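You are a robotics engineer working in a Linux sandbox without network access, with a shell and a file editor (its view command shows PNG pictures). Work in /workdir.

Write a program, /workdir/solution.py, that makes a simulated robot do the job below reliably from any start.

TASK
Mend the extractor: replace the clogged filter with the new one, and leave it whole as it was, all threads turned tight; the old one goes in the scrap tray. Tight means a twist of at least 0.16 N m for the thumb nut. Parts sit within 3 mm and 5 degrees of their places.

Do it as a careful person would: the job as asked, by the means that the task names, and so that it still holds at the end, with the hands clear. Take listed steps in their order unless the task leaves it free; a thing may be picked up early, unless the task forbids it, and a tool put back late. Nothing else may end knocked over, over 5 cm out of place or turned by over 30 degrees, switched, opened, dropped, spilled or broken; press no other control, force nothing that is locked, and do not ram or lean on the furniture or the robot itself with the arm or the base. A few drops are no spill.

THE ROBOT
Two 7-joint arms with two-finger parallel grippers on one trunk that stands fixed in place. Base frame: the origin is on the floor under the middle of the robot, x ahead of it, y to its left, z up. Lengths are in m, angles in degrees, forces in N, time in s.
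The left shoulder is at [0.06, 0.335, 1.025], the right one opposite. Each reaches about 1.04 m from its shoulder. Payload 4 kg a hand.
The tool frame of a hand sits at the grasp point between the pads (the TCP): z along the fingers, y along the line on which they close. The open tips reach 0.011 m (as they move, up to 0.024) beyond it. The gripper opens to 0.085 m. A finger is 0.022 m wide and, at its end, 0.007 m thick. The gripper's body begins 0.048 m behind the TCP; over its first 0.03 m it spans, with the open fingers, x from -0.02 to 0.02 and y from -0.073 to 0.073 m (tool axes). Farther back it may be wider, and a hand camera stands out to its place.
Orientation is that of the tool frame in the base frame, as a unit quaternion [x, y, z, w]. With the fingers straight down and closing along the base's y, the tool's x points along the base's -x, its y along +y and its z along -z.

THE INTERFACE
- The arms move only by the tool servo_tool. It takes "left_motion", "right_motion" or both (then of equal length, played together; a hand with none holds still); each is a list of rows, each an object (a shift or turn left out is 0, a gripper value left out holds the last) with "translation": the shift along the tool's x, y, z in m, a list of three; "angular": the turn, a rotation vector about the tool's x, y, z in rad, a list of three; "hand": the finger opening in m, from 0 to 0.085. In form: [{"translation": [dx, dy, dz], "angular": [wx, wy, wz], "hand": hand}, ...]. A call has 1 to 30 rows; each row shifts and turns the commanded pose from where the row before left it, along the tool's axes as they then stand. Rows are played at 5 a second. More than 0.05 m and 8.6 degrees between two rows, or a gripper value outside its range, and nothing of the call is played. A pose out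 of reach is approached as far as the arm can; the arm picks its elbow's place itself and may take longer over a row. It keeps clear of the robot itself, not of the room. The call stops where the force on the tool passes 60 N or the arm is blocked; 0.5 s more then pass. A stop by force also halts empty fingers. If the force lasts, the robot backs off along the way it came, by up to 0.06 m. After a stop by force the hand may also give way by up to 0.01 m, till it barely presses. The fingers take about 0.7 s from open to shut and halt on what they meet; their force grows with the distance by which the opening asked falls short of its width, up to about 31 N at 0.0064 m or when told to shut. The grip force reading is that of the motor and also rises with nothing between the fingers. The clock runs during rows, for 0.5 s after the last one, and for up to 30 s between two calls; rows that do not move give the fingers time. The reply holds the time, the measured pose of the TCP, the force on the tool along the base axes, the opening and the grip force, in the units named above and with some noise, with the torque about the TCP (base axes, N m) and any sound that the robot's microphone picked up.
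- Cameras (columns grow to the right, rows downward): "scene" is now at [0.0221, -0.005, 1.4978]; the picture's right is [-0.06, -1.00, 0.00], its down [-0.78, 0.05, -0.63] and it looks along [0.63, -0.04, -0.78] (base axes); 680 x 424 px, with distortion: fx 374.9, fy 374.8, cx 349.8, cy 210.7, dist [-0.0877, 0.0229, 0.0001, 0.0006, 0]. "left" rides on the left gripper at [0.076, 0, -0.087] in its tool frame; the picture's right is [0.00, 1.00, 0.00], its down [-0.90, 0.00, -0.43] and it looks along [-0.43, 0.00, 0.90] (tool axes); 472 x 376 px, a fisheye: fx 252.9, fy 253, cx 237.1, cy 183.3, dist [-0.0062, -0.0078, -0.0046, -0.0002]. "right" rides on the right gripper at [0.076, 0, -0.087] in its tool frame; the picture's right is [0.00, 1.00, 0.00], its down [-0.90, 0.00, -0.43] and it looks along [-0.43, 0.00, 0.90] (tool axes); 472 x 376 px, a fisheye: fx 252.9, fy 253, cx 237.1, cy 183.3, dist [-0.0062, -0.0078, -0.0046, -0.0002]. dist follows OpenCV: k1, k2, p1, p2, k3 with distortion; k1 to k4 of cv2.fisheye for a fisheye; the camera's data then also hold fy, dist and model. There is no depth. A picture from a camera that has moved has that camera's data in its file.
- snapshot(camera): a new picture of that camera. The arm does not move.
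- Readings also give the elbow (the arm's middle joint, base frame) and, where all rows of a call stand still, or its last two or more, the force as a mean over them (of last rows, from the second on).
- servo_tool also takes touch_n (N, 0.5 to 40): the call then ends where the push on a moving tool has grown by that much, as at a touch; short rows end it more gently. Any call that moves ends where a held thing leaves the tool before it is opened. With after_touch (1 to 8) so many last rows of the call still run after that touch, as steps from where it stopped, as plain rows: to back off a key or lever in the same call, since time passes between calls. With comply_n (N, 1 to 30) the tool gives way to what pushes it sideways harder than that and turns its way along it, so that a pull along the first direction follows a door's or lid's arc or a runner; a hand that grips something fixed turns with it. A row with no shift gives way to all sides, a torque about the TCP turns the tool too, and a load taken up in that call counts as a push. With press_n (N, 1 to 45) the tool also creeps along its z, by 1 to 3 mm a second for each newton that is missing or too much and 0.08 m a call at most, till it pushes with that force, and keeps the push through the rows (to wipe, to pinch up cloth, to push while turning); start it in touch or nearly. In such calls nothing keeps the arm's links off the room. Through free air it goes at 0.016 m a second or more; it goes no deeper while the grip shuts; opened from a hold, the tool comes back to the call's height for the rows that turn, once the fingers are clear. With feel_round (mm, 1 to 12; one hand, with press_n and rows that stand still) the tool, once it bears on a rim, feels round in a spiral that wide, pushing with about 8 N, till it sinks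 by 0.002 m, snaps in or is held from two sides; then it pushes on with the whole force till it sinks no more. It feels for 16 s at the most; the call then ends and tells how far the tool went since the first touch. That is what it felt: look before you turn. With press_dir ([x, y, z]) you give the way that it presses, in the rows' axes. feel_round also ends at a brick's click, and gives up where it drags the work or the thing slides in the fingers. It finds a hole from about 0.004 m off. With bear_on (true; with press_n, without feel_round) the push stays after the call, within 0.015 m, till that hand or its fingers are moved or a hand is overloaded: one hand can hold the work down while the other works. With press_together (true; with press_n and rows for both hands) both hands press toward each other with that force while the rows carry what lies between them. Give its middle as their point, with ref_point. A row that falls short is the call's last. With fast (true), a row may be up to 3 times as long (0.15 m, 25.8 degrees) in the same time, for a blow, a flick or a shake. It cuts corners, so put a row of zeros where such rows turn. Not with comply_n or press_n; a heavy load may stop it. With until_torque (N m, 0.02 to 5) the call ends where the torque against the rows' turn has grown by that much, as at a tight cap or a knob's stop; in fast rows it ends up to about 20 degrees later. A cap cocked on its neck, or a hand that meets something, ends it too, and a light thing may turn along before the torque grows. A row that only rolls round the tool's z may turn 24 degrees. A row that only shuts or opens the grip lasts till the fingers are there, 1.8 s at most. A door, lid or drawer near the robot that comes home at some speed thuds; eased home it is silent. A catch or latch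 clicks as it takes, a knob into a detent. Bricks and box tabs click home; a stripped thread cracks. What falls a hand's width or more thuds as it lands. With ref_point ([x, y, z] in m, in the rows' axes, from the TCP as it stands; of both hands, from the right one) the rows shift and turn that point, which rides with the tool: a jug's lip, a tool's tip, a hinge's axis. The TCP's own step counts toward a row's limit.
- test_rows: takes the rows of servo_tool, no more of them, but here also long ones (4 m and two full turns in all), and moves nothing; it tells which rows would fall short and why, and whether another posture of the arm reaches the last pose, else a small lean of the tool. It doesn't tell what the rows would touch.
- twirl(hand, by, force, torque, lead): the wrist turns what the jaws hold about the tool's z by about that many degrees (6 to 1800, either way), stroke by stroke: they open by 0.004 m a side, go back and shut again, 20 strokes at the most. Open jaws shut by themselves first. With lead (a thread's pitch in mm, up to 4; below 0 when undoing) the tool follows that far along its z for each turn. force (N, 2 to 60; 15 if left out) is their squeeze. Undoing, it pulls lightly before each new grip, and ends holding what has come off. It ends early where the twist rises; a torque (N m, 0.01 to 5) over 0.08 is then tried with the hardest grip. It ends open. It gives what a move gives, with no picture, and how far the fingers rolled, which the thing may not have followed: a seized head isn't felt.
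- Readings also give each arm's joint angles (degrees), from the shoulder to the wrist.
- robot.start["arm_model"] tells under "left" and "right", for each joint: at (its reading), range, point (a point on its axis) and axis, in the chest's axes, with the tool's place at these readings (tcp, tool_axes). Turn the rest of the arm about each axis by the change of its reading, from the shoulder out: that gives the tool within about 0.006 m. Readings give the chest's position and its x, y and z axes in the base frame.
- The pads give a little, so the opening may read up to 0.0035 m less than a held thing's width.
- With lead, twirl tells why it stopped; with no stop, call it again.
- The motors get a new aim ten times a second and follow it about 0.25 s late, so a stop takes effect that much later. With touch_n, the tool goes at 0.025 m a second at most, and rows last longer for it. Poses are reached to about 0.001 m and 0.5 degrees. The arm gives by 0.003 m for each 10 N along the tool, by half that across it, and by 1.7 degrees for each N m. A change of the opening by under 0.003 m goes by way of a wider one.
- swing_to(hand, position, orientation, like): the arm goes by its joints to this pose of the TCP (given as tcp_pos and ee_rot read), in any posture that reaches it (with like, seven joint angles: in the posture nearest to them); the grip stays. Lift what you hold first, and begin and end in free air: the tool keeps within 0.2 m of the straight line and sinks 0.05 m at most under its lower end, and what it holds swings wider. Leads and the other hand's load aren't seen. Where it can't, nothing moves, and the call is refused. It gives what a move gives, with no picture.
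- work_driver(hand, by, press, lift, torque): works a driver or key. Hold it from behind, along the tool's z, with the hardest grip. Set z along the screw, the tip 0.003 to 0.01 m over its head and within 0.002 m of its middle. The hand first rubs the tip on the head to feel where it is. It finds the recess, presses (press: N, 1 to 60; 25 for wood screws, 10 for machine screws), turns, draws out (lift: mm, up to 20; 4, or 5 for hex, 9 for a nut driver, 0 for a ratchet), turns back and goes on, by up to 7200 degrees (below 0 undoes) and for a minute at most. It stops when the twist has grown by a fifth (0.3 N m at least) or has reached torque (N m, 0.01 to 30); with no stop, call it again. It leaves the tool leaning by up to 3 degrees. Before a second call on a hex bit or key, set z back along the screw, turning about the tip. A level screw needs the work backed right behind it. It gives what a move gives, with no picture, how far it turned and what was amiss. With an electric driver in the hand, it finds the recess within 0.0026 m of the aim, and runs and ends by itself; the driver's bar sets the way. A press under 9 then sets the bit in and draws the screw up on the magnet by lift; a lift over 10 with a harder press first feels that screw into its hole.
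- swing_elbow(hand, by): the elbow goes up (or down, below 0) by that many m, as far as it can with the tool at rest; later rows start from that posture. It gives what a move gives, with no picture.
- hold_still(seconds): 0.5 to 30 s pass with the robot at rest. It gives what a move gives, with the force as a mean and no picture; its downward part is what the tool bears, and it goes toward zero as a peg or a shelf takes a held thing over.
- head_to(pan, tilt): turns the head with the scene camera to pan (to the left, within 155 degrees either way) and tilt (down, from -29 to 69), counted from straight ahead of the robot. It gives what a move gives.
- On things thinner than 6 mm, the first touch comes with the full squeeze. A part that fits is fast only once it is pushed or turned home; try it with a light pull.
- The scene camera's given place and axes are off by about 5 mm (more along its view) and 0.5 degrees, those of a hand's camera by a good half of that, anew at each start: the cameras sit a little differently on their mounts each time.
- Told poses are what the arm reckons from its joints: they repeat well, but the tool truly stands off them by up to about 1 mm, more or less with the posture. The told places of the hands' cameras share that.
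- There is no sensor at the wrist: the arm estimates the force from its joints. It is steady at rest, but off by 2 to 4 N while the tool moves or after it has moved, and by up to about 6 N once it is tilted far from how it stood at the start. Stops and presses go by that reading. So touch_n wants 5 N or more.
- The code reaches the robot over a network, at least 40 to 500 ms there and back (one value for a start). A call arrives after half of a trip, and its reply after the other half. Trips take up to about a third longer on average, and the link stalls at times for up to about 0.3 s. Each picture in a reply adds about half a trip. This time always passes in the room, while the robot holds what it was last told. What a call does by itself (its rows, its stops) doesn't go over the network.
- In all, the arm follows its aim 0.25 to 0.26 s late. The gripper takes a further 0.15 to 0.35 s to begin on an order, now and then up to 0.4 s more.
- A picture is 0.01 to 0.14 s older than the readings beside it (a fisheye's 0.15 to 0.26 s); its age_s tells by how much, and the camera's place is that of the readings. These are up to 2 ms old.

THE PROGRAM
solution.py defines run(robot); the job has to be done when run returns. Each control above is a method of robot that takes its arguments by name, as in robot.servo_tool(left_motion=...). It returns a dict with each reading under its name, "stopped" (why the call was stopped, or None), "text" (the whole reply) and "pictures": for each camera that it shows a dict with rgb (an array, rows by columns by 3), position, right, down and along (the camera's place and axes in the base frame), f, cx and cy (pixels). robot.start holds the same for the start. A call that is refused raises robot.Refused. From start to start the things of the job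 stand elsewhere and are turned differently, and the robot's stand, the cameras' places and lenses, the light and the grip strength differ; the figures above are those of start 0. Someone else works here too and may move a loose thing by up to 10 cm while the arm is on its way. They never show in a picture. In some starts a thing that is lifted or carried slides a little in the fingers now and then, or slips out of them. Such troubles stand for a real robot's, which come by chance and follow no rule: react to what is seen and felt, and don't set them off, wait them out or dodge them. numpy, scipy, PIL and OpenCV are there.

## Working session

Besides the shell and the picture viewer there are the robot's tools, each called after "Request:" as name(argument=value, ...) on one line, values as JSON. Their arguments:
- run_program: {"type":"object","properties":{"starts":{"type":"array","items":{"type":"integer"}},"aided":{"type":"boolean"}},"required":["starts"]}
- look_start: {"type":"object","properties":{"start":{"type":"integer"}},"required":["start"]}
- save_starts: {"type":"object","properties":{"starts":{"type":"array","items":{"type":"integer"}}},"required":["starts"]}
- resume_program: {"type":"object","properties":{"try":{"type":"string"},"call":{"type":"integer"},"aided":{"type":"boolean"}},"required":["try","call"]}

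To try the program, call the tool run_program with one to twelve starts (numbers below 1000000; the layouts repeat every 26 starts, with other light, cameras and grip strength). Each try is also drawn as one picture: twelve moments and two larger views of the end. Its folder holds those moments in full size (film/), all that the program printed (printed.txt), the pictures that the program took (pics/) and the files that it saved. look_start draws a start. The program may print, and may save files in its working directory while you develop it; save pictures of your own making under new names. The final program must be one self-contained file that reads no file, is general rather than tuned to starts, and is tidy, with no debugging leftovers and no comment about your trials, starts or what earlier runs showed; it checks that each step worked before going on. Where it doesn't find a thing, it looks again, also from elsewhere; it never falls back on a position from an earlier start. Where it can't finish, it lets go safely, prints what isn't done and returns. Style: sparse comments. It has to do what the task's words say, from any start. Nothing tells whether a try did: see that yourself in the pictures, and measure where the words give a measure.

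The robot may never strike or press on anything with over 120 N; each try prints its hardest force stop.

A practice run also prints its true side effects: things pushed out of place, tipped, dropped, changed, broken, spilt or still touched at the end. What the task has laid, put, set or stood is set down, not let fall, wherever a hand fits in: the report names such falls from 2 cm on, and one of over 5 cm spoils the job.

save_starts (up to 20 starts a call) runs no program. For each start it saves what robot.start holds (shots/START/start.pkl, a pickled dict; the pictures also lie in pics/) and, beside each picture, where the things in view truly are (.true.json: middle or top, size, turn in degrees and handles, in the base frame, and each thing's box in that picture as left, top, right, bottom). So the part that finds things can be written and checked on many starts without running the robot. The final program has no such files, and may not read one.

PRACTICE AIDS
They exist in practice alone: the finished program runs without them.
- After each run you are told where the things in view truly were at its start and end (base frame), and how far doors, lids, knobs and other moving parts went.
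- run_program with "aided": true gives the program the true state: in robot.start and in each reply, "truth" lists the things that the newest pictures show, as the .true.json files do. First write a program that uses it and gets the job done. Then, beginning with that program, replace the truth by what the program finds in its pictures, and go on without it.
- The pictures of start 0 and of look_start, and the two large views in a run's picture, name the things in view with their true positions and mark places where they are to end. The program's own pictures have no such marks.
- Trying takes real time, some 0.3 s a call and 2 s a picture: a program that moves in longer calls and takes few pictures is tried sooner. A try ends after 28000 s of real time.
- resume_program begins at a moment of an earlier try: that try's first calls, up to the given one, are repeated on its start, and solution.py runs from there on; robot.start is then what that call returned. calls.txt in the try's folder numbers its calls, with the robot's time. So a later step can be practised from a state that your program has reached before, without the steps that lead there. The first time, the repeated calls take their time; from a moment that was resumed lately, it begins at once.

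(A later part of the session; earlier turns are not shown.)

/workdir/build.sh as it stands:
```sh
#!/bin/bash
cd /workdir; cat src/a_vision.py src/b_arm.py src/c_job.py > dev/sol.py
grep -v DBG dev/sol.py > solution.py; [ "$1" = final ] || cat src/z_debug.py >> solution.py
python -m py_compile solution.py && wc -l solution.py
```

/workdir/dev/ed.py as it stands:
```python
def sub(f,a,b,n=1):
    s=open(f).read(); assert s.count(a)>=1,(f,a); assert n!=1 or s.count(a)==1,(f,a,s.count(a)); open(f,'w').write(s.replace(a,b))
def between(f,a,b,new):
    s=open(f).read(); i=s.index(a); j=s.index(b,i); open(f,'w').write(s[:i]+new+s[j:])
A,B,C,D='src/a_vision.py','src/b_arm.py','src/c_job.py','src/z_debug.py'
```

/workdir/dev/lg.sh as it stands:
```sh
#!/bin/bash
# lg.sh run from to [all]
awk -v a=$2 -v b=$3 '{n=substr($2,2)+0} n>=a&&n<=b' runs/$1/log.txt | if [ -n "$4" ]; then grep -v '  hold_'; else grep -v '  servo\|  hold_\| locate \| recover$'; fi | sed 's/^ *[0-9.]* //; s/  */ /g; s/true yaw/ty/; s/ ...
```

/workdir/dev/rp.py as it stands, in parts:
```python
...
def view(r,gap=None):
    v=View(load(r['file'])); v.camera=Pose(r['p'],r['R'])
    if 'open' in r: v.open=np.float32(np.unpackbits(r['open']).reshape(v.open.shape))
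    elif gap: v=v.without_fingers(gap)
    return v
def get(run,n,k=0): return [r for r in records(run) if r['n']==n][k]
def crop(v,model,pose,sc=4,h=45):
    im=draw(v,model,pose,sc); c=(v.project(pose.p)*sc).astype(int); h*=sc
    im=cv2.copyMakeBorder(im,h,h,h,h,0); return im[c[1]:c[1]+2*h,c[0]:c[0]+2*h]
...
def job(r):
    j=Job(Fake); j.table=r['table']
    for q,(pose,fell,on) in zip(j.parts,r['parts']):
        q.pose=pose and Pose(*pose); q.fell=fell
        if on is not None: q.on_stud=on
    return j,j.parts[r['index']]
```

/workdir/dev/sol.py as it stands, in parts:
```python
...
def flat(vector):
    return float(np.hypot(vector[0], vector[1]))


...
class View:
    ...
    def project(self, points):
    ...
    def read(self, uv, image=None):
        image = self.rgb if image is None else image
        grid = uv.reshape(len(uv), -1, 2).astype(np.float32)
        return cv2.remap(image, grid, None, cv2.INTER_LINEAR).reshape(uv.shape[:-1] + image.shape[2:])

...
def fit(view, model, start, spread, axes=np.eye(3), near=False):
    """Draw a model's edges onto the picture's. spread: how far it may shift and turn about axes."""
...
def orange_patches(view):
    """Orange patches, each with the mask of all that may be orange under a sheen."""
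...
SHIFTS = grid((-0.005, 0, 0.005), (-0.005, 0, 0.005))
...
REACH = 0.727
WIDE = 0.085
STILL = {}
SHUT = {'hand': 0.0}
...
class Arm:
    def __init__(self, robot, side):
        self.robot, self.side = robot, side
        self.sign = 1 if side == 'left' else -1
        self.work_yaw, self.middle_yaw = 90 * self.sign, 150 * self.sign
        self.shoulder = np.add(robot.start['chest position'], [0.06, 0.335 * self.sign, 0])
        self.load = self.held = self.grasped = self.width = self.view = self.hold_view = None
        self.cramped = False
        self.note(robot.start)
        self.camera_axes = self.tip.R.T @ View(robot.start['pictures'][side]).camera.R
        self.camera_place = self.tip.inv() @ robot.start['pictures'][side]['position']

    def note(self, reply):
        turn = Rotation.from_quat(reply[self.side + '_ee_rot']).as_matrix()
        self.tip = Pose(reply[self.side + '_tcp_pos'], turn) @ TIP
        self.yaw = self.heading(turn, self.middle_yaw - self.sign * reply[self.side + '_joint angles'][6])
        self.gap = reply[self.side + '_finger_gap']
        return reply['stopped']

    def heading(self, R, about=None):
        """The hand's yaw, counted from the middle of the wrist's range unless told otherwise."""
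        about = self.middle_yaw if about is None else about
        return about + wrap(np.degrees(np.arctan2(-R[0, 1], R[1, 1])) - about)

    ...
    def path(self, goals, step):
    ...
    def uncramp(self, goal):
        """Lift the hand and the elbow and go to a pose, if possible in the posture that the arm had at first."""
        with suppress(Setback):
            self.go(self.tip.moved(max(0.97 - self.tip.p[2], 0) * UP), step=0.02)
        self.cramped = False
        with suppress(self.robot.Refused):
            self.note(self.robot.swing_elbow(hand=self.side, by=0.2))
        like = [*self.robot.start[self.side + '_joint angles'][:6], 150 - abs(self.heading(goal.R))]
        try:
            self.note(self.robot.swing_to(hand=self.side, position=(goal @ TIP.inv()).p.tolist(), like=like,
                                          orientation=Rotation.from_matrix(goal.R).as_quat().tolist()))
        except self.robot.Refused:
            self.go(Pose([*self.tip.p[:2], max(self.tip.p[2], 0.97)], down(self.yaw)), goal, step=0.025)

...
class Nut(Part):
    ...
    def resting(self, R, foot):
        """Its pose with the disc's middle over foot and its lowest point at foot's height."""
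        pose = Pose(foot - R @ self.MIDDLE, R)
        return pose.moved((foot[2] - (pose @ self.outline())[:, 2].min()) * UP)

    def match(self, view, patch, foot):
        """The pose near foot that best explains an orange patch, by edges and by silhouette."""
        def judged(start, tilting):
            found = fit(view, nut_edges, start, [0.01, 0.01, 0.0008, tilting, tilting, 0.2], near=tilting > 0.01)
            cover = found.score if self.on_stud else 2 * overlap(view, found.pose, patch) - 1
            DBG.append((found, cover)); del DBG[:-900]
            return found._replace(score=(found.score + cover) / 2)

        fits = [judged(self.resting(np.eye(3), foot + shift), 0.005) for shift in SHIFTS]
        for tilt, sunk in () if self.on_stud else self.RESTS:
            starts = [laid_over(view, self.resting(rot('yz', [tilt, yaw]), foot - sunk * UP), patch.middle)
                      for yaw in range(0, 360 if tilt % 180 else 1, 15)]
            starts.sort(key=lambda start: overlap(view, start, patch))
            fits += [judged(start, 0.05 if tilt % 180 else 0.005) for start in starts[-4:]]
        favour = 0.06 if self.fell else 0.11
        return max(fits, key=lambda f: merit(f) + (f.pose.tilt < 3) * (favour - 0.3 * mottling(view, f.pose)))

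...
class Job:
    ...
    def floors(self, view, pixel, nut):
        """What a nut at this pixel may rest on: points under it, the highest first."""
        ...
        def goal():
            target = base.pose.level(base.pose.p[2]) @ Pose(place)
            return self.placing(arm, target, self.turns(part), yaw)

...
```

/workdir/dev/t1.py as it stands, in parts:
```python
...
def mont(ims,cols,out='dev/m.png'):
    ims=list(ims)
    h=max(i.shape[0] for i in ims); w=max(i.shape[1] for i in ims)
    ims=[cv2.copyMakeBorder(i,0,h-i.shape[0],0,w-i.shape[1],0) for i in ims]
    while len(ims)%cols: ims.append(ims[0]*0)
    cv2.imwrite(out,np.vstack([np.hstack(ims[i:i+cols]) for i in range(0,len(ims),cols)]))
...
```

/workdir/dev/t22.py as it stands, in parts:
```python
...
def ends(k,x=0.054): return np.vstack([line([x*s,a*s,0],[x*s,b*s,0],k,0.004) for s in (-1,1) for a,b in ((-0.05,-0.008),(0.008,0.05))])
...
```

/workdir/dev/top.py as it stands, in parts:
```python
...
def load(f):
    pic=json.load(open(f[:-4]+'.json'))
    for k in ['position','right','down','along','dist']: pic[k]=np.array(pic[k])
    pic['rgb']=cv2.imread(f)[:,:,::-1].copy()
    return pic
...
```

```bash
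cd /workdir && cat src/a_vision.py
```

```text
"""Replace the clogged filter of the fume extractor and put it together again."""
from collections import namedtuple
from contextlib import suppress
from copy import copy

import cv2
import numpy as np
from scipy.spatial.transform import Rotation

UP = np.array([0.0, 0.0, 1.0])

# The extractor's measures (m).
HOUSING_HEIGHT = 0.078
GUARD_THICKNESS = 0.004
NUT_HEIGHT = 0.018
NUT_RADIUS = 0.0122
DISC = 0.0123
COLLAR = 0.008
STUD = 0.073
THREAD = 0.006
PITCH = 0.001
FILTER_SINK = 0.014
RECESS_DEPTH = 0.026
TRAY_DEPTH = 0.026


# ---------------------------------------------------------------- geometry

def rot(axis, degrees):
    return Rotation.from_euler(axis, degrees, degrees=True).as_matrix()


def from_vec(vector):
    return Rotation.from_rotvec(vector).as_matrix()


def to_vec(matrix):
    return Rotation.from_matrix(matrix).as_rotvec()


def wrap(degrees, period=360):
    return (degrees + period / 2) % period - period / 2


def flat(vector):
    return float(np.hypot(vector[0], vector[1]))


class Pose:
    def __init__(self, p, R=np.eye(3)):
        self.p, self.R = np.array(p, float), R

    def __matmul__(self, other):
        if isinstance(other, Pose):
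            return Pose(self @ other.p, self.R @ other.R)
        return np.asarray(other, float) @ self.R.T + self.p

    def inv(self):
        return Pose(-self.p @ self.R, self.R.T)

    def moved(self, by):
        return Pose(self.p + by, self.R)

    def nudged(self, twist):
        return self @ Pose(twist[:3], from_vec(twist[3:]))

    def level(self, z):
        return Pose([self.p[0], self.p[1], z], rot('z', self.yaw))

    def turned(self, degrees):
        return Pose(self.p, self.R @ rot('z', degrees))

    def swivelled(self, degrees):
        return Pose(self.p, rot('z', degrees) @ self.R)

    def facing_like(self, other):
        """This pose or its half turn, whichever is nearer to the other."""
        return self.turned(180) if other and abs(wrap(self.yaw - other.yaw)) > 90 else self

    @property
    def yaw(self):
        return float(np.degrees(np.arctan2(self.R[1, 0] - self.R[0, 1], self.R[0, 0] + self.R[1, 1])))

    @property
    def angle(self):
        return float(np.degrees(np.linalg.norm(to_vec(self.R))))

    @property
    def tilt(self):
        return float(np.degrees(np.arccos(np.clip(self.R[2, 2], -1, 1))))


# ---------------------------------------------------------------- pictures

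class View:
    """A picture, its camera and the pixels that show the room."""

    def __init__(self, picture):
        self.lens = picture
        self.rgb = np.array(picture['rgb'], np.float32)
        self.rgb *= max(175 / (np.percentile(self.rgb.mean(-1), 90) + 1), 1)
        axes = np.column_stack([picture[k] for k in ('right', 'down', 'along')])
        self.camera = Pose(picture['position'], Rotation.from_matrix(axes).as_matrix())
        self.fisheye = picture.get('model') == 'fisheye'
        self.open = np.zeros(self.rgb.shape[:2], np.float32)
        self.open[2:-2, 2:-2] = 1

    def without_fingers(self, gap):
        v, u = np.indices(self.open.shape)
        u, v = u - self.lens['cx'], v - self.lens['cy']
        outline = np.interp(np.abs(u) - 1000 * gap, [-9, -8, 24, 50, 92, 200], [140, 17, 17, 62, 67, 127])
        view = copy(self)
        view.open = self.open * ((v < outline) & (np.hypot(u, v) < 268))
        return view

    def without(self, points):
        hull = cv2.convexHull(np.clip(self.project(points), -2000, 2000).astype(np.int32))
        view = copy(self)
        view.open = cv2.polylines(cv2.fillConvexPoly(self.open.copy(), hull, 0), [hull], True, 0, 8)
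        return view

    def seen_from(self, frame):
        view = copy(self)
        view.camera = frame.inv() @ self.camera
        return view

    def project(self, points):
        x, y, z = np.moveaxis(self.camera.inv() @ points, -1, 0)
        lens, k = self.lens, self.lens['dist']
        if self.fisheye:
            r = np.hypot(x, y) + 1e-12
            t = np.minimum(np.arctan2(r, z), 1.45)
            s = t * np.polyval([k[3], k[2], k[1], k[0], 1], t * t) / r
            u, v = x * s, y * s
        else:
            a, b = x / np.maximum(z, 1e-3), y / np.maximum(z, 1e-3)
            r2 = np.minimum(a * a + b * b, 3)
            s = np.polyval([k[4], k[1], k[0], 1], r2)
            u = a * s + 2 * k[2] * a * b + k[3] * (r2 + 2 * a * a)
            v = b * s + 2 * k[3] * a * b + k[2] * (r2 + 2 * b * b)
        return np.stack([lens['cx'] + lens['f'] * u, lens['cy'] + lens['fy'] * v], -1)

    def ground(self, pixel, z):
        """The point at height z that a pixel shows."""
        lens = self.lens
        K = np.array([[lens['f'], 0, lens['cx']], [0, lens['fy'], lens['cy']], [0, 0, 1]])
        undo = cv2.fisheye.undistortPoints if self.fisheye else cv2.undistortPoints
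        xy = undo(np.array([[pixel]], float), K, np.array(lens['dist'], float))
        ray = self.camera.R @ np.append(xy, 1)
        return self.camera.p + ray * (z - self.camera.p[2]) / min(ray[2], -1e-3)

    def read(self, uv, image=None):
        image = self.rgb if image is None else image
        grid = uv.reshape(len(uv), -1, 2).astype(np.float32)
        return cv2.remap(image, grid, None, cv2.INTER_LINEAR).reshape(uv.shape[:-1] + image.shape[2:])

    def shows(self, uv):
        return self.read(uv, self.open) > 0.99

    def colour(self, points):
        uv = self.project(points)
        seen = self.shows(uv)
        return np.median(self.read(uv)[seen], axis=0) + 1 if seen.sum() > 3 else np.full(3, np.nan)

    def plan(self, middle, half, z, cell):
        """The picture as seen from above: ground points, their colours, which are in sight."""
        x, y = (middle[i] + np.arange(-half[i], half[i], cell) for i in (0, 1))
        points = np.stack(np.broadcast_arrays(x[:, None], y[None, :], z), -1)
        uv = self.project(points)
        return points, self.read(uv), self.shows(uv)


# ---------------------------------------------------------------- the parts' edges
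# A part's frame has its origin in the middle of its top face, z up and x along the line of the
# studs. Edges run anticlockwise; an edge's key is the way the colour changes from its left to its
# right (zero: any way).

ANY = np.zeros(3)
LIGHTER = np.ones(3) / np.sqrt(3)
REDDER = np.array([1.0, -0.7, -0.3])


def line(a, b, key, step=0.005):
    a, b = np.array(a, float), np.array(b, float)
    length = np.linalg.norm(b - a)
    n = max(1, round(length / step))
    points = a + np.outer((np.arange(n) + 0.5) / n, b - a)
    return np.hstack([points, np.tile(np.r_[(b - a) / length, key], (n, 1))])


def rectangle(eye, hx, hy, key, depth=0.0, trim=0.004, step=0.005):
    """Outline of a block: where the eye sees a side face, the outline is that face's foot."""
    corners = np.array([[hx, -hy], [hx, hy], [-hx, hy], [-hx, -hy], [hx, -hy]])
    sides = []
    for a, b in zip(corners, corners[1:]):
        t = (b - a) / np.linalg.norm(b - a)
        z = -depth if (eye[:2] - a) @ [t[1], -t[0]] > 0 else 0.0
        sides.append(line([*(a + trim * t), z], [*(b - trim * t), z], key, step))
    return np.vstack(sides)


def circle(eye, radius, key, top=0.0, depth=0.0, n=24):
    angle = 2 * np.pi * np.arange(n) / n
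    c, s = np.cos(angle), np.sin(angle)
    facing = eye[0] * c + eye[1] * s > radius
    z = top - depth * (facing if eye[2] > top else ~facing)
    return np.column_stack([radius * c, radius * s, z, -s, c, 0 * c, np.tile(key, (n, 1))])


def drum(eye, radius, top, bottom, n):
    """Outline of an upright cylinder, seen from any side."""
    edges = []
    for z, outward in ((top, 1), (bottom, -1)):
        rim = circle(eye, radius, ANY, z, n=n)
        edges.append(rim[(rim[:, :2] @ eye[:2] > radius ** 2) != ((eye[2] - z) * outward > 0)])
    if flat(eye) > abs(eye[2]):
        for angle in np.arctan2(eye[1], eye[0]) + np.arccos(radius / flat(eye)) * np.array([-1, 1]):
            x, y = radius * np.cos(angle), radius * np.sin(angle)
            edges.append(line([x, y, top], [x, y, bottom], ANY, 0.0025))
    return np.vstack(edges)


def shifted(edges, by):
    return edges + np.r_[by, np.zeros(6)]


def guard_edges(eye):
    bar = [line([x, a, 0], [x, b, 0], ANY) for x in (-0.003, 0.003)
           for a, b in ((-0.055, -0.024), (0.024, 0.055))]
    return np.vstack([rectangle(eye, 0.083, 0.066, ANY), rectangle(eye, 0.0589, 0.0578, ANY),
                      circle(eye, 0.0115, LIGHTER, 0.019, 0.015), *bar])


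def closed_extractor_edges(eye):
    tops = [np.array([x, 0, NUT_HEIGHT]) for x in (-STUD, STUD)]
    nuts = [shifted(circle(eye - top, NUT_RADIUS, -REDDER, 0.0, DISC, 32), top) for top in tops]
    return np.vstack([guard_edges(eye), *nuts])


def housing_edges(eye):
    rim = rectangle(eye, 0.084, 0.068, ANY, trim=0.007, step=0.004)
    beyond = ((eye - rim[:, :3])[:, :2] * rim[:, [4, 3]] * [1, -1]).sum(1) / eye[2]
    recess = shifted(rectangle(eye, 0.0597, 0.0597, LIGHTER), -0.0018 * UP)
    return np.vstack([rim[(beyond < 0) | (beyond > 0.15)], recess])


def bar_edges(key):
    return np.vstack([line([a * s, -0.005 * s, 0], [b * s, -0.005 * s, 0], key, 0.003)
                      for s in (-1, 1) for a, b in ((-0.052, -0.024), (0.024, 0.052))])


def new_filter_edges(eye):
    outline = rectangle(eye, 0.059, 0.059, LIGHTER, 0.012, step=0.004)
    if eye[2] > 0.4:
        return np.vstack([outline, bar_edges(LIGHTER)])
    ends = [line([0.054 * s, a * s, 0], [0.054 * s, b * s, 0], ANY, 0.004)
            for s in (-1, 1) for a, b in ((-0.05, -0.008), (0.008, 0.05))]
    return np.vstack([outline, bar_edges(ANY), *ends])


def sunk_filter_edges(pleats):
    """A filter down in the housing; pleats is how they differ from its frame."""
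    return lambda eye: np.vstack([rectangle(eye, 0.054, 0.054, -pleats, step=0.008), bar_edges(pleats)])


def framed_filter_edges(pleats, outer_step, inner_step):
    return lambda eye: np.vstack([rectangle(eye, 0.059, 0.059, ANY, 0.012, step=outer_step),
                                  rectangle(eye, 0.054, 0.054, -pleats, step=inner_step), bar_edges(pleats)])


def nut_edges(eye):
    collar = drum(eye, COLLAR, -DISC, -NUT_HEIGHT, 24)
    rays = eye - collar[:, :3]
    at_disc = collar[:, :2] * rays[:, 2:] - rays[:, :2] * (DISC + collar[:, 2:3])
    edges = [drum(eye, NUT_RADIUS, 0.0, -DISC, 40),
             collar[np.linalg.norm(at_disc, axis=1) > (NUT_RADIUS + 0.0005) * np.abs(rays[:, 2])]]
    if abs(eye[2]) > 0.4 * flat(eye):
        edges.append(circle(eye, 0.003, ANY, -NUT_HEIGHT * (eye[2] < 0), n=12))
    return np.vstack(edges)


NUT_RIMS = [np.vstack([circle(UP, radius, ANY, z)[:, :3] for z in ends])
            for radius, ends in ((NUT_RADIUS, (0.0, -DISC)), (COLLAR, (-DISC, -NUT_HEIGHT)))]


def tray_edges(eye):
    return rectangle(eye, 0.095, 0.080, -REDDER, 0.024, trim=0.015, step=0.007)


# ---------------------------------------------------------------- finding and fitting

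Fit = namedtuple('Fit', 'pose score seen')


def strength(slope, key):
    return np.where(key.any(-1), (slope * key).sum(-1), np.linalg.norm(slope, axis=-1))


def fit(view, model, start, spread, axes=np.eye(3), near=False):
    """Draw a model's edges onto the picture's. spread: how far it may shift and turn about axes."""
    reaches = ((3, 2.5, 2, 1.5, 1.5) if near else (6, 4, 2.5, 2, 1.5)) if view.fisheye else (2, 1.5, 1.5)
    frame = np.kron(np.eye(2), start.R.T @ axes)
    pose, prior = start, frame / np.square(spread) @ frame.T
    for reach in reaches:
        edges = model(pose.inv() @ view.camera.p)
        uv = view.project(pose @ edges[:, :3])
        along = view.project(pose @ (edges[:, :3] + 1e-4 * edges[:, 3:6])) - uv
        along /= np.linalg.norm(along, axis=1, keepdims=True) + 1e-12
        normal = along[:, ::-1] * [-1, 1]
        seen = view.shows(uv + 2 * normal) & view.shows(uv - 2 * normal)
        if seen.sum() < 12:
            return Fit(start, 0.0, 0.0)
        edges, uv, along, normal = edges[seen], uv[seen], along[seen], normal[seen]
        offsets = np.arange(-reach - 1, reach + 1.1, 0.5)
        across = uv[:, None] + offsets[:, None] * normal[:, None]
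        profile = sum(view.read(across + k * along[:, None]) for k in (-1.5, -0.5, 0.5, 1.5)) / 4
        slope = strength(profile[:, 2:] - profile[:, :-2], edges[:, None, 6:])
        before, here, after = slope[:, :-2], slope[:, 1:-1], slope[:, 2:]
        peaks = np.where((here >= before) & (here > after), here, 0)
        offsets = offsets[2:-2]
        i = np.arange(len(uv)), np.argmax(peaks / (1 + (offsets / reach) ** 2), axis=1)
        bend = np.minimum(before[i] - 2 * here[i] + after[i], -1e-6)
        miss = offsets[i[1]] + np.clip(0.25 * (before[i] - after[i]) / bend, -0.25, 0.25)
        trust = np.clip((peaks[i] - 2.5) / 7, 0, 1)
        J = np.column_stack([((view.project(pose.nudged(d) @ edges[:, :3]) - uv) * normal).sum(1)
                             for d in 1e-5 * np.eye(6)]) / 1e-5
        strayed = start.inv() @ pose
        strayed, step = np.r_[strayed.p, to_vec(strayed.R)], np.zeros(6)
        for scale in np.geomspace(reach, reach / 4, 6):
            weight = trust / (1 + ((miss - J @ step) / scale) ** 2)
            step = np.linalg.solve(J.T * weight @ J + prior, J.T * weight @ miss - prior @ strayed)
        pose = pose.nudged(step)
    return Fit(pose, float(np.mean(trust * np.exp(-((miss - J @ step) / 0.9) ** 2))), float(seen.mean()))


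def merit(found):
    return found.score * found.seen ** 0.3


def best_fits(view, model, starts, spread, count=16):
    """Fits from rough starts: the most promising ones are drawn on twice more."""
    fits = sorted((fit(view, model, start, spread) for start in starts), key=merit)[-count:]
    for near in (False, True):
        fits = [fit(view, model, found.pose, spread, near=near) for found in fits]
    return fits


def search(view, model, middle, half, z, cell, yaws, count=5):
    """Likely level poses of a model at height z within a rectangle."""
    pad = int(0.135 / cell)
    points, rgb, seen = view.plan(middle, np.add(half, pad * cell), z, cell)
    rgb = cv2.GaussianBlur(rgb, (0, 0), 0.7)
    gx, gy = (cv2.Sobel(rgb, -1, *d, scale=1 / 8) for d in ((0, 1), (1, 0)))
    seen = cv2.erode(np.uint8(seen), np.ones((5, 5))) > 0
    maps = {}

    def response(sector, key):
        if (sector, *key) not in maps:
            a = np.radians(10.0 * sector)
            across = np.maximum(strength(gx * np.cos(a) + gy * np.sin(a), key), 0) ** 2
            along = strength(gy * np.cos(a) - gx * np.sin(a), key) ** 2
            match = np.clip((across - along) / (across + along + 30), 0, 1).astype(np.float32)
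            maps[(sector, *key)] = np.where(seen, cv2.dilate(match, np.ones((2, 2))), np.float32(0.3))
        return maps[(sector, *key)]

    h, w = np.array(seen.shape) - 2 * pad
    best, best_yaw = np.zeros((h, w), np.float32), np.zeros((h, w))
    eye = view.camera.p - [middle[0], middle[1], z]
    for yaw in yaws:
        R = rot('z', yaw)
        edges = model(eye @ R)[::2]
        p, t = edges[:, :3] @ R.T, edges[:, 3:6] @ R.T
        cells = np.rint((eye[:2] + (p - eye)[:, :2] * eye[2] / (eye[2] - p[:, 2:])) / cell).astype(int)
        sectors = np.rint(np.degrees(np.arctan2(-t[:, 0], t[:, 1])) / 10).astype(int) % 36
        score = np.zeros((h, w), np.float32)
        for (i, j), sector, key in zip(np.clip(cells + pad, 0, 2 * pad), sectors, edges[:, 6:]):
            score += response(sector, key)[i:i + h, j:j + w]
        best_yaw[score > best] = yaw
        best = np.maximum(best, score)
    poses, near = [], int(0.012 / cell)
    for _ in range(count):
        i, j = np.unravel_index(np.argmax(best), best.shape)
        poses.append(Pose(points[i + pad, j + pad], rot('z', best_yaw[i, j])))
        best[max(i - near, 0):i + near + 1, max(j - near, 0):j + near + 1] = 0
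    return poses


Patch = namedtuple('Patch', 'middle mask pale')


def orange_patches(view):
    """Orange patches, each with the mask of all that may be orange under a sheen."""
    r, g, b = np.moveaxis(cv2.GaussianBlur(view.rgb, (0, 0), 0.8), -1, 0)
    orange = (r > 50) & (g < 0.68 * r) & (b < 0.48 * r) & (g - b > 0.13 * (r - b)) & (view.open > 0)
    pale = (g < 0.72 * r) & (b < 0.66 * r) & (g - b > 0.1 * (r - b))
    orange = cv2.morphologyEx(np.uint8(orange), cv2.MORPH_OPEN, np.ones((3, 3)))
    count, labels, _, middles = cv2.connectedComponentsWithStats(orange)
    return (Patch(middles[i], labels == i, pale) for i in range(1, count))


def nut_silhouette(view, pose):
    mask = np.zeros_like(view.open)
    for rims in NUT_RIMS:
        hull = cv2.convexHull(np.int32(16 * np.clip(view.project(pose @ rims), -2000, 2000)))
        cv2.fillConvexPoly(mask, hull, 1, shift=4)
    return mask * view.open > 0


def laid_over(view, pose, pixel):
    """A nut's pose, shifted level so that its silhouette has its middle at this pixel."""
    moments = cv2.moments(np.uint8(nut_silhouette(view, pose)))
    middle = np.array([moments['m10'], moments['m01']]) / moments['m00'] if moments['m00'] else pixel
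    return pose.moved(view.ground(pixel, pose.p[2]) - view.ground(middle, pose.p[2]))


def overlap(view, pose, patch):
    mask = nut_silhouette(view, pose)
    return np.count_nonzero(mask & patch.pale) / np.count_nonzero(mask | patch.mask)


def mottling(view, pose):
    """How uneven a nut's top face looks; it is plain unless the collar points up."""
    face = np.vstack([circle(UP, radius, ANY)[:, :3] for radius in (0.0055, 0.007, 0.0085, 0.01)])
    uv = view.project(pose @ face)
    seen = view.read(uv)[view.shows(uv)].sum(-1) + 1
    return min(np.ptp(np.percentile(seen, [5, 95])) / np.median(seen), 0.45) if len(seen) else 0.45


def grid(xs, ys, z=0.0):
    return np.array([[x, y, z] for x in xs for y in ys])


SHIFTS = grid((-0.005, 0, 0.005), (-0.005, 0, 0.005))


def pleats_and_bar(view, pose):
    pleats = grid(np.linspace(-0.045, 0.045, 7), (-0.04, -0.03, -0.02, 0.02, 0.03, 0.04))
    bar = grid(np.outer((-1, 1), np.linspace(0.03, 0.05, 6)).ravel(), [0])
    return view.colour(pose @ pleats), view.colour(pose @ bar)


def frame_contrast(view, pose):
    """How much of a dark filter's outline has the light bench just beyond it, from 0 to 1."""
    eye = pose.inv() @ view.camera.p
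    on, beyond = (view.project(pose @ rectangle(eye, half, half, ANY, depth, half - 0.05)[:, :3])
                  for half, depth in ((0.0565, 0.0), (0.0615, 0.012)))
    seen = view.shows(on) & view.shows(beyond)
    dark = np.fmax(view.read(on).mean(-1), pleats_and_bar(view, pose)[0].mean())
    return np.clip((view.read(beyond).mean(-1) - dark) / 30, 0, 1) @ seen / max(seen.sum(), 1)


def along_bar(view, pose):
    """A filter's pose or its quarter turn: the one whose x runs across the pleats in the picture."""
    steps = np.linspace(-0.048, 0.048, 49)
    uv = view.project(pose @ grid(steps, steps).reshape(49, 49, 3))
    shade = np.ma.masked_array(view.read(uv).sum(-1), ~view.shows(uv))
    along, across = (np.median(np.r_[np.abs(np.diff(shade, axis=k).mean(1 - k)).compressed(), 0]) for k in (0, 1))
    return pose.turned(90) if across > along else pose


def same_pleats(first, second, corners):
    """Whether the pleats within these corners of the first view stand alike in the second."""
    def ripple(view):
        slope = np.abs(cv2.Sobel(cv2.GaussianBlur(np.log(view.rgb.mean(-1) + 4), (0, 0), 0.8), -1, 0, 1))
        return slope - cv2.GaussianBlur(slope, (0, 0), 3)

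    inside = cv2.erode(first.open - first.without(corners).open, np.ones((17, 17))) > 0
    a, b = ripple(first)[inside], ripple(second)
    match = [np.corrcoef(a, np.roll(b, shift, 0)[inside])[0, 1] for shift in range(-9, 10)]
    return max(match[8:11]) >= max(*match, 0.3)


def looks_new(view, pose):
    pleats, bar = pleats_and_bar(view, pose)
    return pleats[2] > 0.7 * pleats[0] and 1.15 * bar.mean() < pleats.mean() < 135


def looks_clogged(view, pose):
    pleats, bar = pleats_and_bar(view, pose)
    return pleats[2] / pleats[0] < 0.78 * bar[2] / bar[0] and pleats[1] > 0.55 * pleats[0]


def looks_red(view, pose):
    r, g, b = view.colour(pose @ np.vstack([grid((-0.085, 0.085), np.linspace(-0.06, 0.06, 9)),
                                            grid(np.linspace(-0.07, 0.07, 9), (-0.072, 0.072))]))
    return max(g, b) < 0.6 * r
```

```bash
cd /workdir && cat dev/rp.py; cat dev/t65.py; cat dev/t35.py; cat dev/t6.py
```

```text
import sys,pickle,glob,os; sys.path[:0]=['dev']
import sol
from sol import *
from t1 import draw,mont,fmt
from top import load
def records(run):
    d=glob.glob(f'runs/{run}')[0]
    snaps=[int(l.split()[0]) for l in open(d+'/calls.txt') if l.strip().endswith('snapshot')]
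    pics=[f for f in sorted(glob.glob(d+'/pics/*.png')) if not os.path.basename(f).startswith('000')]
    m=dict(zip(snaps,pics)); out=[]
    with open(d+'/views.pkl','rb') as f:
        while True:
            try: r=pickle.load(f)
            except EOFError: break
            r['file']=m[max(k for k in m if k<=r['n'])]; out.append(r)
    return out
def view(r,gap=None):
    v=View(load(r['file'])); v.camera=Pose(r['p'],r['R'])
    if 'open' in r: v.open=np.float32(np.unpackbits(r['open']).reshape(v.open.shape))
    elif gap: v=v.without_fingers(gap)
    return v
def get(run,n,k=0): return [r for r in records(run) if r['n']==n][k]
def crop(v,model,pose,sc=4,h=45):
    im=draw(v,model,pose,sc); c=(v.project(pose.p)*sc).astype(int); h*=sc
    im=cv2.copyMakeBorder(im,h,h,h,h,0); return im[c[1]:c[1]+2*h,c[0]:c[0]+2*h]
class Fake:
    Refused=RuntimeError
    start=pickle.load(open('shots/0/start.pkl','rb'))
NAMES = {'extractor': 'fume extractor', 'guard': 'filter guard'}
TOP = {'extractor': 0.031, 'guard': -0.008, 'clogged filter': 0.0, 'new filter': 0.0, 'thumb nut': 0.009, 'scrap tray': 0.015}
def true(r,name=None,near=None):
    name=name or r['part']
    T=[t for t in r.get('truth') or [] if t['name']==NAMES.get(name,name)]
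    if not T: return None
    t=min(T,key=lambda t:0 if near is None else flat(near-t['centre']))
    return Pose(t['centre']+TOP[name]*UP,rot('z',t['yaw']+90*(name=='scrap tray')))
def job(r):
    j=Job(Fake); j.table=r['table']
    for q,(pose,fell,on) in zip(j.parts,r['parts']):
        q.pose=pose and Pose(*pose); q.fell=fell
        if on is not None: q.on_stud=on
    return j,j.parts[r['index']]
import sys; sys.path[:0]=['dev']
from rp import *
from multiprocessing import Pool
cv2.setNumThreads(1)
def one(a):
    run,k=a; r=records(run)[k]; j,part=job(r); T=true(r)
    t=[t for t in r['truth'] if t['name']==NAMES.get(r['part'],r['part'])][0]
    got=j.sight(view(r),part,*r['args'])
    def e(p): return 'None' if p is None else 'e%d t%d'%(np.linalg.norm(p.p-T.p)*1000,p.tilt)
    return f"{run} {r['n']} {r['part'][:3]} t{t['tilt']} exp {r['args'][2]} was {e(r['got'] and Pose(*r['got']))} now {e(got)}"
J=[]
for d in sorted(glob.glob('runs/02[3-5]*')+['runs/014_start2']):
    run=d[5:]; c={}
    for k,r in enumerate(records(run)):
        if 'parts' in r and r['part'] in ('clogged filter','new filter','guard') and r['parts'][r['index']][1] and 'scene' not in r['file'] and len(r['args'])>2 and true(r):
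            if r['part']=='guard' or (not r['args'][2] and flat(true(r).p-r['parts'][0][0][0])>0.05):
                c[r['part']]=c.get(r['part'],0)+1
                if c[r['part']]<=6: J.append((run,k))
print(len(J),flush=True)
with Pool(2) as P:
    for o in P.imap(one,J): print(o,flush=True)
import sys; sys.path[:0]=['dev']
from rp import *
import time
from multiprocessing import Pool
cv2.setNumThreads(1)
def one(run):
    out=[]; R=[r for r in records(run) if 'got' in r]; n=0; E=[]
    for i,r in enumerate(R):
        if r['part']=='extractor' and i+1<len(R) and R[i+1]['n']==r['n'] and 'filter' in R[i+1]['part']: continue
        if ONLY and r['part'] not in ONLY: continue
        T=true(r,near=r['got'][0] if r['got'] else r['last'][0] if r['last'] else None); v=view(r)
        j,part=job(r); t=time.time(); p=j.sight(v,part,*r['args']); t=time.time()-t; n+=1
        f=lambda p:None if p is None else np.round((p-(T.p if T else 0))*1000).astype(int).tolist()
        if p and r['got'] and v.fisheye: E.append(np.abs(p.p-r['got'][0])*1000)
        was,now=f(r['got'] and r['got'][0]),f(p and p.p)
        lim=4 if v.fisheye else 25
        if (was is None)!=(now is None) or (now and max(map(abs,now))>lim) or (was and max(map(abs,was))>lim):
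            out.append(' '.join(map(str,(run,r['n'],r['part'],'' if v.fisheye else 'scene',r['args'][2:],'fell'*part.fell,'was',was,'now',now,p and 'tilt %.0f'%p.tilt,'%.1fs'%t))))
    return out+[f'{run} {n} checked; change max {np.round(np.max(E,0),1)} mean {np.round(np.mean(E,0),2)}']
ONLY=[x for x in sys.argv[1].split(',') if x]
with Pool(2) as P:
    for o in P.imap(one,sys.argv[2:]): print('\n'.join(o),flush=True)
import sys,pickle,time; sys.path[:0]=['dev']
from sol import *
from t1 import mont
class Fake:
    Refused=RuntimeError
ims=[]
for i in range(26):
    r=Fake(); r.start=pickle.load(open(f'shots/{i}/start.pkl','rb')); j=Job(r)
    j.overview=lambda pan=0: View(r.start['pictures']['scene'])
    try: j.survey()
    except Setback as e: print(i,e); continue
    j.nuts.sort(key=lambda n:-n.pose.p[1]); h=j.housing.pose.p
    j.guard_spot=next(j.free_spots(j.right,j.guard),None); out=[]
    def aside(arm,part,bound=None):
        g=j.grasp(arm,part,bound); arm.load,arm.width,arm.held=part,part.width,g.inv()@part.pose
        def sd(a,t,turns): part.pose=t; return True
        j.set_down=sd; j.put_aside(arm); arm.load=None
        return '%s %s'%(arm.side[0],np.round((part.pose.p-h)[:2]*1000).astype(int).tolist())
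    try:
        for n in j.nuts: a=j.nearest_arm(j.stud(n)); out.append(aside(a,n)); n.on_stud=False
        out.append(aside(j.right,j.guard))
        for part,b in ((j.new,j.filter_seat()),(j.guard,j.housing.pose)):
            g=j.grasp(j.right,part,b); out.append('(%d lean %d)'%(j.right.heading(g.R),180-g.tilt))
    except Setback as e: out.append(str(e))
    print(i,*out)
    P,free=j.bench; im=np.repeat(np.uint8(free)[...,None]*120,3,2)
    for p,c in ((j.guard,(255,255,255)),(j.nuts[0],(0,128,255)),(j.nuts[1],(0,128,255))):
        im[(box_distance(P.reshape(-1,3),p.pose,p.half,1,-1)<0).reshape(free.shape)]=c
    ims.append(im[::-1,::-1][20:-10].copy())
mont(ims,6)
```

```bash
cd /workdir && ./build.sh && cat > dev/t70.py <<'E'
import sys; sys.path[:0]=['dev']
from rp import *
ims=[]
for n in (312,333,353):
    r=get('027_start101',n); j,part=job(r); v=view(r)
    for p in orange_patches(v):
        if p.mask.sum()>50: print(n,p.middle,p.mask.sum(),[np.round((f-part.pose.p)*1000,1) for f in j.floors(v,p.middle,part)])
    uv=v.project(part.pose@np.array([[0.007,0,0],[0,0.007,0],[-0.007,0,0]])); print(v.read(uv))
    f=fit(v,nut_edges,part.pose,[0.01,0.01,0.0008,0.005,0.005,0.2]); print(f.score,f.seen,(f.pose.p-part.pose.p)*1000)
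    ims.append(crop(v,nut_edges,f.pose))
mont(ims,3)
E
python dev/t70.py
```

```text
1753 solution.py
312 [237.53030303 213.36147186] 462 [array([  9.8,   4.8, -18. ])]
[[167.67035  110.62826   99.6148  ]
 [169.841    121.04594  111.54565 ]
 [180.65865  122.47721  109.435524]]
0.8360957241653793 1.0 [-0.06333239  0.19483723 -0.24603317]
333 [237.51298701 212.54761905] 462 [array([  9.7,   4.7, -18. ])]
[[167.60184  110.935745  96.77844 ]
 [170.83931  120.300224 108.79049 ]
 [178.14607  120.60668  108.31812 ]]
0.8644217236025286 1.0 [-0.16595394  0.19342542 -0.04768251]
353 [234.49496982 212.28370221] 497 [array([  9.5,   4.7, -18. ])]
[[172.24759 114.08653 100.75195]
 [170.12018 119.42308 109.65144]
 [178.84613 123.47732 112.11351]]
0.8502945432904935 1.0 [-0.05036138  0.06373827  0.06001659]
```

```bash
cd /workdir && python - <<'E'
import sys; sys.path[:0]=['dev']
from ed import *
sub(C,"""        fits = [judged(self.resting(np.eye(3), foot + shift), 0.005) for shift in SHIFTS]
""","""        feet = [*(foot + SHIFTS)] + [np.r_[self.pose.p[:2], foot[2]]] * (flat(foot - self.pose.p) < 0.02)
        fits = [judged(self.resting(np.eye(3), start), 0.005) for start in feet]
""")
E
./build.sh; python dev/t35.py 'thumb nut' 027_start101 027_start100; W=230 dev/lg.sh 027_start104 0 60 all | head -70; python - <<'E'
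import pickle,numpy as np
s=pickle.load(open('/workdir/shots/104/start.pkl','rb'))
for k in s:
    if k not in('pictures','text','truth'): print(k,s[k])
E
```

```text
1754 solution.py
027_start101 312 thumb nut  (True,)  was None now [0, -1, 0] tilt 0 0.1s
027_start101 333 thumb nut  (True,)  was None now [0, -1, 0] tilt 0 0.1s
027_start101 34 checked; change max [0. 0. 0.] mean [0.   0.   0.01]
027_start100 26 checked; change max [0. 0. 0.] mean [0. 0. 0.]
#0 survey
#1 servo l 13 [419.6, 400.0, 999.2] q3,7 93.0 68.0 f [1.9, -0.7, -0.4] tz -0.06 gap 0.0853 0.1 
#2 servo r 13 [419.6, -399.8, 999.9] q3,7 -43.3 90.6 f [0.2, -1.7, -0.5] tz 0.14 gap 0.0853 0.0 
#4 sight new filter [571.1, -215.3, 752.2] y46.1 t0.1 ['0.93/1.00'] others ['0.77', '0.77'] 10 ERR [1.1, 16.7, 0.2] ty 46.0 tilt 0
#4 sight scrap tray [604.8, 289.0, 770.1] y4.7 t0.0 ['0.75/1.00'] others ['0.46', '0.46'] 10 ERR [-3.3, 17.0, 0.1] ty -86.0 tilt 0
#4 calibrate left
#5 servo l 24 [623.8, 89.7, 891.3] q3,7 92.6 -130.6 f [-0.2, -0.2, 0.4] tz -0.11 gap 0.0853 0.0 [('left hand out of reach, approached as far as the arm can', 'row 22 (row 22: joint 1 at its end (1 is at the shoulder); short by 0.0
#5 !! calibrate Setback('the left arm does not get where it should')
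#5 recover
#6 servo l 5 [624.5, 91.9, 901.5] q3,7 94.8 -130.0 f [0.4, 0.2, 1.0] tz 0.12 gap 0.0853 0.0 [('left hand out of reach, approached as far as the arm can', 'row 1 (row 1: joint 1 at its end (1 is at the shoulder); short by 0.01 m an
#7 swing l 0 {'by': 0.2} [624.4, 91.8, 901.4] q3,7 94.7 -129.9 f [-0.4, 0.1, 0.9] tz 0.01 gap 0.0853 0.0 [('left hand out of reach, approached as far as the arm can', 'row 1')]
#8 swing l 0 {'position': [0.42, 0.4, 1.024], 'like': [138.7, -45.6, 81.8, 87.7, 45.6, 97.4, np.float64(60.000000000000014)], 'orientation': [-0.7071067811865475, 0.7071067811865477, 4.3297802811774664e-17, 4.329780281177467e-17]}
#8 calibrate left
#9 servo l 24 [622.3, 89.8, 889.6] q3,7 93.5 -130.1 f [-0.4, 0.8, 1.9] tz -0.01 gap 0.0853 0.0 [('left hand out of reach, approached as far as the arm can', 'row 22 (row 22: joint 1 at its end (1 is at the shoulder); short by 0.01
#9 !! calibrate Setback('the left arm does not get where it should')
#9 recover
#10 servo l 6 [623.0, 91.5, 897.9] q3,7 96.4 -129.6 f [0.2, -1.5, -0.3] tz -0.01 gap 0.0853 0.0 [('left hand out of reach, approached as far as the arm can', 'row 1 (row 1: joint 1 at its end (1 is at the shoulder); short by 0.008
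#11 swing l 0 {'by': 0.2} [623.0, 91.3, 898.2] q3,7 96.3 -129.6 f [0.1, -1.3, -0.8] tz -0.24 gap 0.0853 0.0 [('left hand out of reach, approached as far as the arm can', 'row 1')]
#12 swing l 0 {'position': [0.42, 0.4, 1.024], 'like': [138.7, -45.6, 81.8, 87.7, 45.6, 97.4, np.float64(60.000000000000014)], 'orientation': [-0.7071067811865475, 0.7071067811865477, 4.3297802811774664e-17, 4.329780281177467e-17]
#12 calibrate left
#13 servo l 24 [622.4, 88.8, 890.3] q3,7 94.4 -129.8 f [-0.9, 0.5, 0.5] tz 0.41 gap 0.0853 0.1 [('left hand out of reach, approached as far as the arm can', 'row 22 (row 22: joint 1 at its end (1 is at the shoulder); short by 0.01
#13 !! calibrate Setback('the left arm does not get where it should')
#13 recover
#14 servo l 5 [621.8, 90.5, 910.0] q3,7 94.0 -129.8 f [0.5, 0.7, -0.3] tz -0.14 gap 0.0853 0.2 [('left hand out of reach, approached as far as the arm can', 'row 2 (row 2: joint 1 at its end (1 is at the shoulder); short by 0.02 m
#15 swing l 0 {'by': 0.2} [622.0, 90.6, 910.3] q3,7 95.3 -129.5 f [0.9, 0.2, 0.0] tz -0.09 gap 0.0853 0.0 [('left hand out of reach, approached as far as the arm can', 'row 1')]
#16 swing l 0 {'position': [0.42, 0.4, 1.024], 'like': [138.7, -45.6, 81.8, 87.7, 45.6, 97.4, np.float64(60.000000000000014)], 'orientation': [-0.7071067811865475, 0.7071067811865477, 4.3297802811774664e-17, 4.329780281177467e-17]
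#16 calibrate left
#17 servo l 24 [623.6, 88.9, 891.7] q3,7 95.1 -130.4 f [0.4, 0.2, 0.8] tz 0.12 gap 0.0853 0.0 [('left hand out of reach, approached as far as the arm can', 'row 22 (row 22: joint 1 at its end (1 is at the shoulder); short by 0.018
#17 !! calibrate Setback('the left arm does not get where it should')
#17 recover
#18 servo l 5 [624.7, 90.2, 901.1] q3,7 95.0 -130.1 f [0.4, -0.3, -1.1] tz -0.05 gap 0.0853 0.0 [('left hand out of reach, approached as far as the arm can', 'row 1 (row 1: joint 1 at its end (1 is at the shoulder); short by 0.01 
#19 swing l 0 {'by': 0.2} [624.7, 90.2, 901.1] q3,7 95.0 -130.6 f [-0.1, 0.1, -0.1] tz -0.01 gap 0.0853 0.1 [('left hand out of reach, approached as far as the arm can', 'row 1')]
#20 swing l 0 {'position': [0.42, 0.4, 1.024], 'like': [138.7, -45.6, 81.8, 87.7, 45.6, 97.4, np.float64(60.000000000000014)], 'orientation': [-0.7071067811865475, 0.7071067811865477, 4.3297802811774664e-17, 4.329780281177467e-17]
#20 calibrate left
#21 servo l 24 [623.0, 88.6, 891.2] q3,7 93.5 -130.3 f [-0.6, 1.1, -0.4] tz 0.11 gap 0.0853 0.1 [('left hand out of reach, approached as far as the arm can', 'row 22 (row 22: joint 1 at its end (1 is at the shoulder); short by 0.0
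#21 !! calibrate Setback('the left arm does not get where it should')
#21 recover
#22 servo l 5 [624.3, 91.1, 901.6] q3,7 98.0 -128.7 f [0.5, -1.1, 0.8] tz 0.03 gap 0.0853 0.1 [('left hand out of reach, approached as far as the arm can', 'row 1 (row 1: joint 1 at its end (1 is at the shoulder); short by 0.01 m 
#23 swing l 0 {'by': 0.2} [624.2, 91.0, 901.4] q3,7 98.0 -128.7 f [0.7, -0.5, 1.0] tz -0.05 gap 0.0853 0.1 [('left hand out of reach, approached as far as the arm can', 'row 1')]
#24 swing l 0 {'position': [0.42, 0.4, 1.024], 'like': [138.7, -45.6, 81.8, 87.7, 45.6, 97.4, np.float64(60.000000000000014)], 'orientation': [-0.7071067811865475, 0.7071067811865477, 4.3297802811774664e-17, 4.329780281177467e-17]
#24 calibrate left
#25 servo l 24 [624.3, 90.8, 891.3] q3,7 94.8 -130.3 f [-0.6, 0.9, 0.4] tz 0.04 gap 0.0853 0.1 [('left hand out of reach, approached as far as the arm can', 'row 22 (row 22: joint 1 at its end (1 is at the shoulder); short by 0.01
#25 !! calibrate Setback('the left arm does not get where it should')
#25 recover
#26 servo l 5 [624.4, 92.3, 910.8] q3,7 97.4 -128.8 f [0.7, -0.5, 0.1] tz 0.12 gap 0.0853 0.1 [('left hand out of reach, approached as far as the arm can', 'row 2 (row 2: joint 1 at its end (1 is at the shoulder); short by 0.02 m 
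#27 swing l 0 {'by': 0.2} [624.3, 92.4, 910.9] q3,7 97.4 -128.8 f [0.8, -0.3, 0.2] tz 0.1 gap 0.0853 0.1 [('left hand out of reach, approached as far as the arm can', 'row 1')]
#28 swing l 0 {'position': [0.42, 0.4, 1.024], 'like': [138.7, -45.6, 81.8, 87.7, 45.6, 97.4, np.float64(60.000000000000014)], 'orientation': [-0.7071067811865475, 0.7071067811865477, 4.3297802811774664e-17, 4.329780281177467e-17]
#28 calibrate left
#29 servo l 24 [624.7, 91.2, 889.7] q3,7 95.6 -130.3 f [-0.3, -0.3, 1.7] tz 0.05 gap 0.0853 0.1 [('left hand out of reach, approached as far as the arm can', 'row 22 (row 22: joint 1 at its end (1 is at the shoulder); short by 0.0
#29 !! calibrate Setback('the left arm does not get where it should')
#29 recover
#30 servo l 6 [624.6, 92.3, 898.5] q3,7 95.4 -129.7 f [0.1, -0.1, -0.4] tz 0.05 gap 0.0853 0.2 [('left hand out of reach, approached as far as the arm can', 'row 1 (row 1: joint 1 at its end (1 is at the shoulder); short by 0.008 
#31 swing l 0 {'by': 0.2} [624.6, 92.3, 898.4] q3,7 95.4 -129.7 f [-0.2, -0.3, -0.7] tz 0.07 gap 0.0853 0.1 [('left hand out of reach, approached as far as the arm can', 'row 1')]
#32 swing l 0 {'position': [0.42, 0.4, 1.024], 'like': [138.7, -45.6, 81.8, 87.7, 45.6, 97.4, np.float64(60.000000000000014)], 'orientation': [-0.7071067811865475, 0.7071067811865477, 4.3297802811774664e-17, 4.329780281177467e-17]
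#32 calibrate left
#33 servo l 24 [622.2, 88.4, 890.6] q3,7 92.3 -130.9 f [-0.7, 0.4, 1.4] tz -0.11 gap 0.0853 0.2 [('left hand out of reach, approached as far as the arm can', 'row 22 (row 22: joint 1 at its end (1 is at the shoulder); short by 0.0
#33 !! calibrate Setback('the left arm does not get where it should')
#33 recover
#34 servo l 5 [623.8, 90.7, 901.1] q3,7 97.3 -129.7 f [0.1, -0.6, 0.5] tz 0.14 gap 0.0853 0.1 [('left hand out of reach, approached as far as the arm can', 'row 1 (row 1: joint 1 at its end (1 is at the shoulder); short by 0.01 m 
#35 swing l 0 {'by': 0.2} [623.6, 90.3, 901.4] q3,7 97.3 -129.7 f [0.5, -0.6, 0.3] tz 0.11 gap 0.0853 0.0 [('left hand out of reach, approached as far as the arm can', 'row 1')]
#36 swing l 0 {'position': [0.42, 0.4, 1.024], 'like': [138.7, -45.6, 81.8, 87.7, 45.6, 97.4, np.float64(60.000000000000014)], 'orientation': [-0.7071067811865475, 0.7071067811865477, 4.3297802811774664e-17, 4.329780281177467e-17]
#36 recover
stopped None
clock 0.0
left_tcp_pos [0.4746, 0.2661, 1.0597]
left_ee_rot [-0.001, 1.0, 0.0, 0.001]
left_contact_force [0.0, 0.0, 0.0]
left_torque [0.0, 0.0, 0.0]
left_finger_gap 0.0853
left_grip_force 0.0
left_joint angles [138.7, -45.6, 81.8, 87.7, 45.6, 97.4, 127.1]
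left_elbow [0.2901, 0.5168, 1.3239]
right_tcp_pos [0.4958, -0.2228, 1.0563]
right_ee_rot [0.001, 1.0, 0.0, 0.001]
right_contact_force [0.0, 0.0, 0.0]
right_torque [0.0, 0.0, 0.0]
right_finger_gap 0.0853
right_grip_force 0.1
right_joint angles [-23.4, 31.6, -63.7, 79.5, 28.1, 85.7, 141.2]
right_elbow [0.2539, -0.424, 1.386]
chest position [0.0001, -0.0, 1.0248]
chest axes [[1.0, -0.0002, 0.0], [0.0002, 1.0, 0.0], [0.0, 0.0, 1.0]]
head pan, tilt [8.1, 46.8]
arm_model {'left': {'at': [138.72, -45.6, 81.8, 87.7, 45.56, 97.36, 127.05], 'range': [[-175.0, 175.0], [-126.0, 126.0], [-175.0, 175.0], [2.0, 145.0], [-175.0, 175.0], [-117.0, 117.0], [-175.0, 175.0]], 'point': [[0.06, 0.33, -0.1284], [0.0635, 0.326, 0.0], [0.1807, 0.4203, 0.1472], [0.2897, 0.5173, 0.2989], [0.4107, 0.3504, 0.3305], [0.474, 0.2666, 0.3443], [0.4742, 0.2664, 0.1768]], 'axis': [[0.0, 0.0, -1.0], [0.6598, -0.7514, 0.0], [0.5368, 0.4714, 0.6997], [0.6145, 0.3498, -0.7071], [0.5992, -0.79, 0.1299], [0.7967, 0.6044, 0.0012], [0.0021, -0.0007, -1.0]], 'slides': [False, False, False, False, False, False, False], 'tcp': [0.4745, 0.2663, 0.0348], 'tool_axes': [[-1.0, -0.0024, -0.0021], [-0.0024, 1.0, -0.0007], [0.0021, -0.0007, -1.0]]}, 'right': {'at': [-23.37, 31.63, -63.67, 79.52, 28.13, 85.7, 141.22], 'range': [[-175.0, 175.0], [-126.0, 126.0], [-175.0, 175.0], [2.0, 145.0], [-175.0, 175.0], [-117.0, 117.0], [-175.0, 175.0]], 'point': [[0.06, -0.33, -0.1284], [0.0579, -0.3349, 0.0], [0.1566, -0.3846, 0.1791], [0.2546, -0.4238, 0.3612], [0.4134, -0.2892, 0.3488], [0.4957, -0.223, 0.341], [0.4958, -0.2228, 0.1736]], 'axis': [[0.0, 0.0, 1.0], [0.3967, 0.918, 0.0], [-0.4814, 0.208, -0.8514], [-0.5246, 0.7099, 0.4701], [-0.778, -0.6239, 0.0739], [-0.6256, 0.7802, -0.0002], [-0.001, -0.0006, 1.0]], 'slides': [False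, False, False, False, False, False, False], 'tcp': [0.4959, -0.2227, 0.0315], 'tool_axes': [[-1.0, 0.0009, -0.001], [0.0009, 1.0, 0.0006], [0.001, 0.0006, -1.0]]}}
```

```bash
cd /workdir && python - <<'E'
import sys; sys.path[:0]=['dev']
from ed import *
sub(B,"""WIDE = 0.085
""","""POSTURE = [-10, 25, -45, 83, 17, 82]
WIDE = 0.085
""")
sub(B,"""        self.cramped = False
        self.note(robot.start)""","""        self.cramped = np.abs(np.subtract(robot.start[side + '_joint angles'][:6], POSTURE)).max() > 60
        self.note(robot.start)""")
sub(B,"if possible in the posture that the arm had at first.","if possible with the joints far from their ends.")
sub(B,"""like = [*self.robot.start[self.side + '_joint angles'][:6], 150 - abs(self.heading(goal.R))]""","""like = [*POSTURE, 150 - abs(self.heading(goal.R))]""")
E
./build.sh
```

```text
1755 solution.py
```

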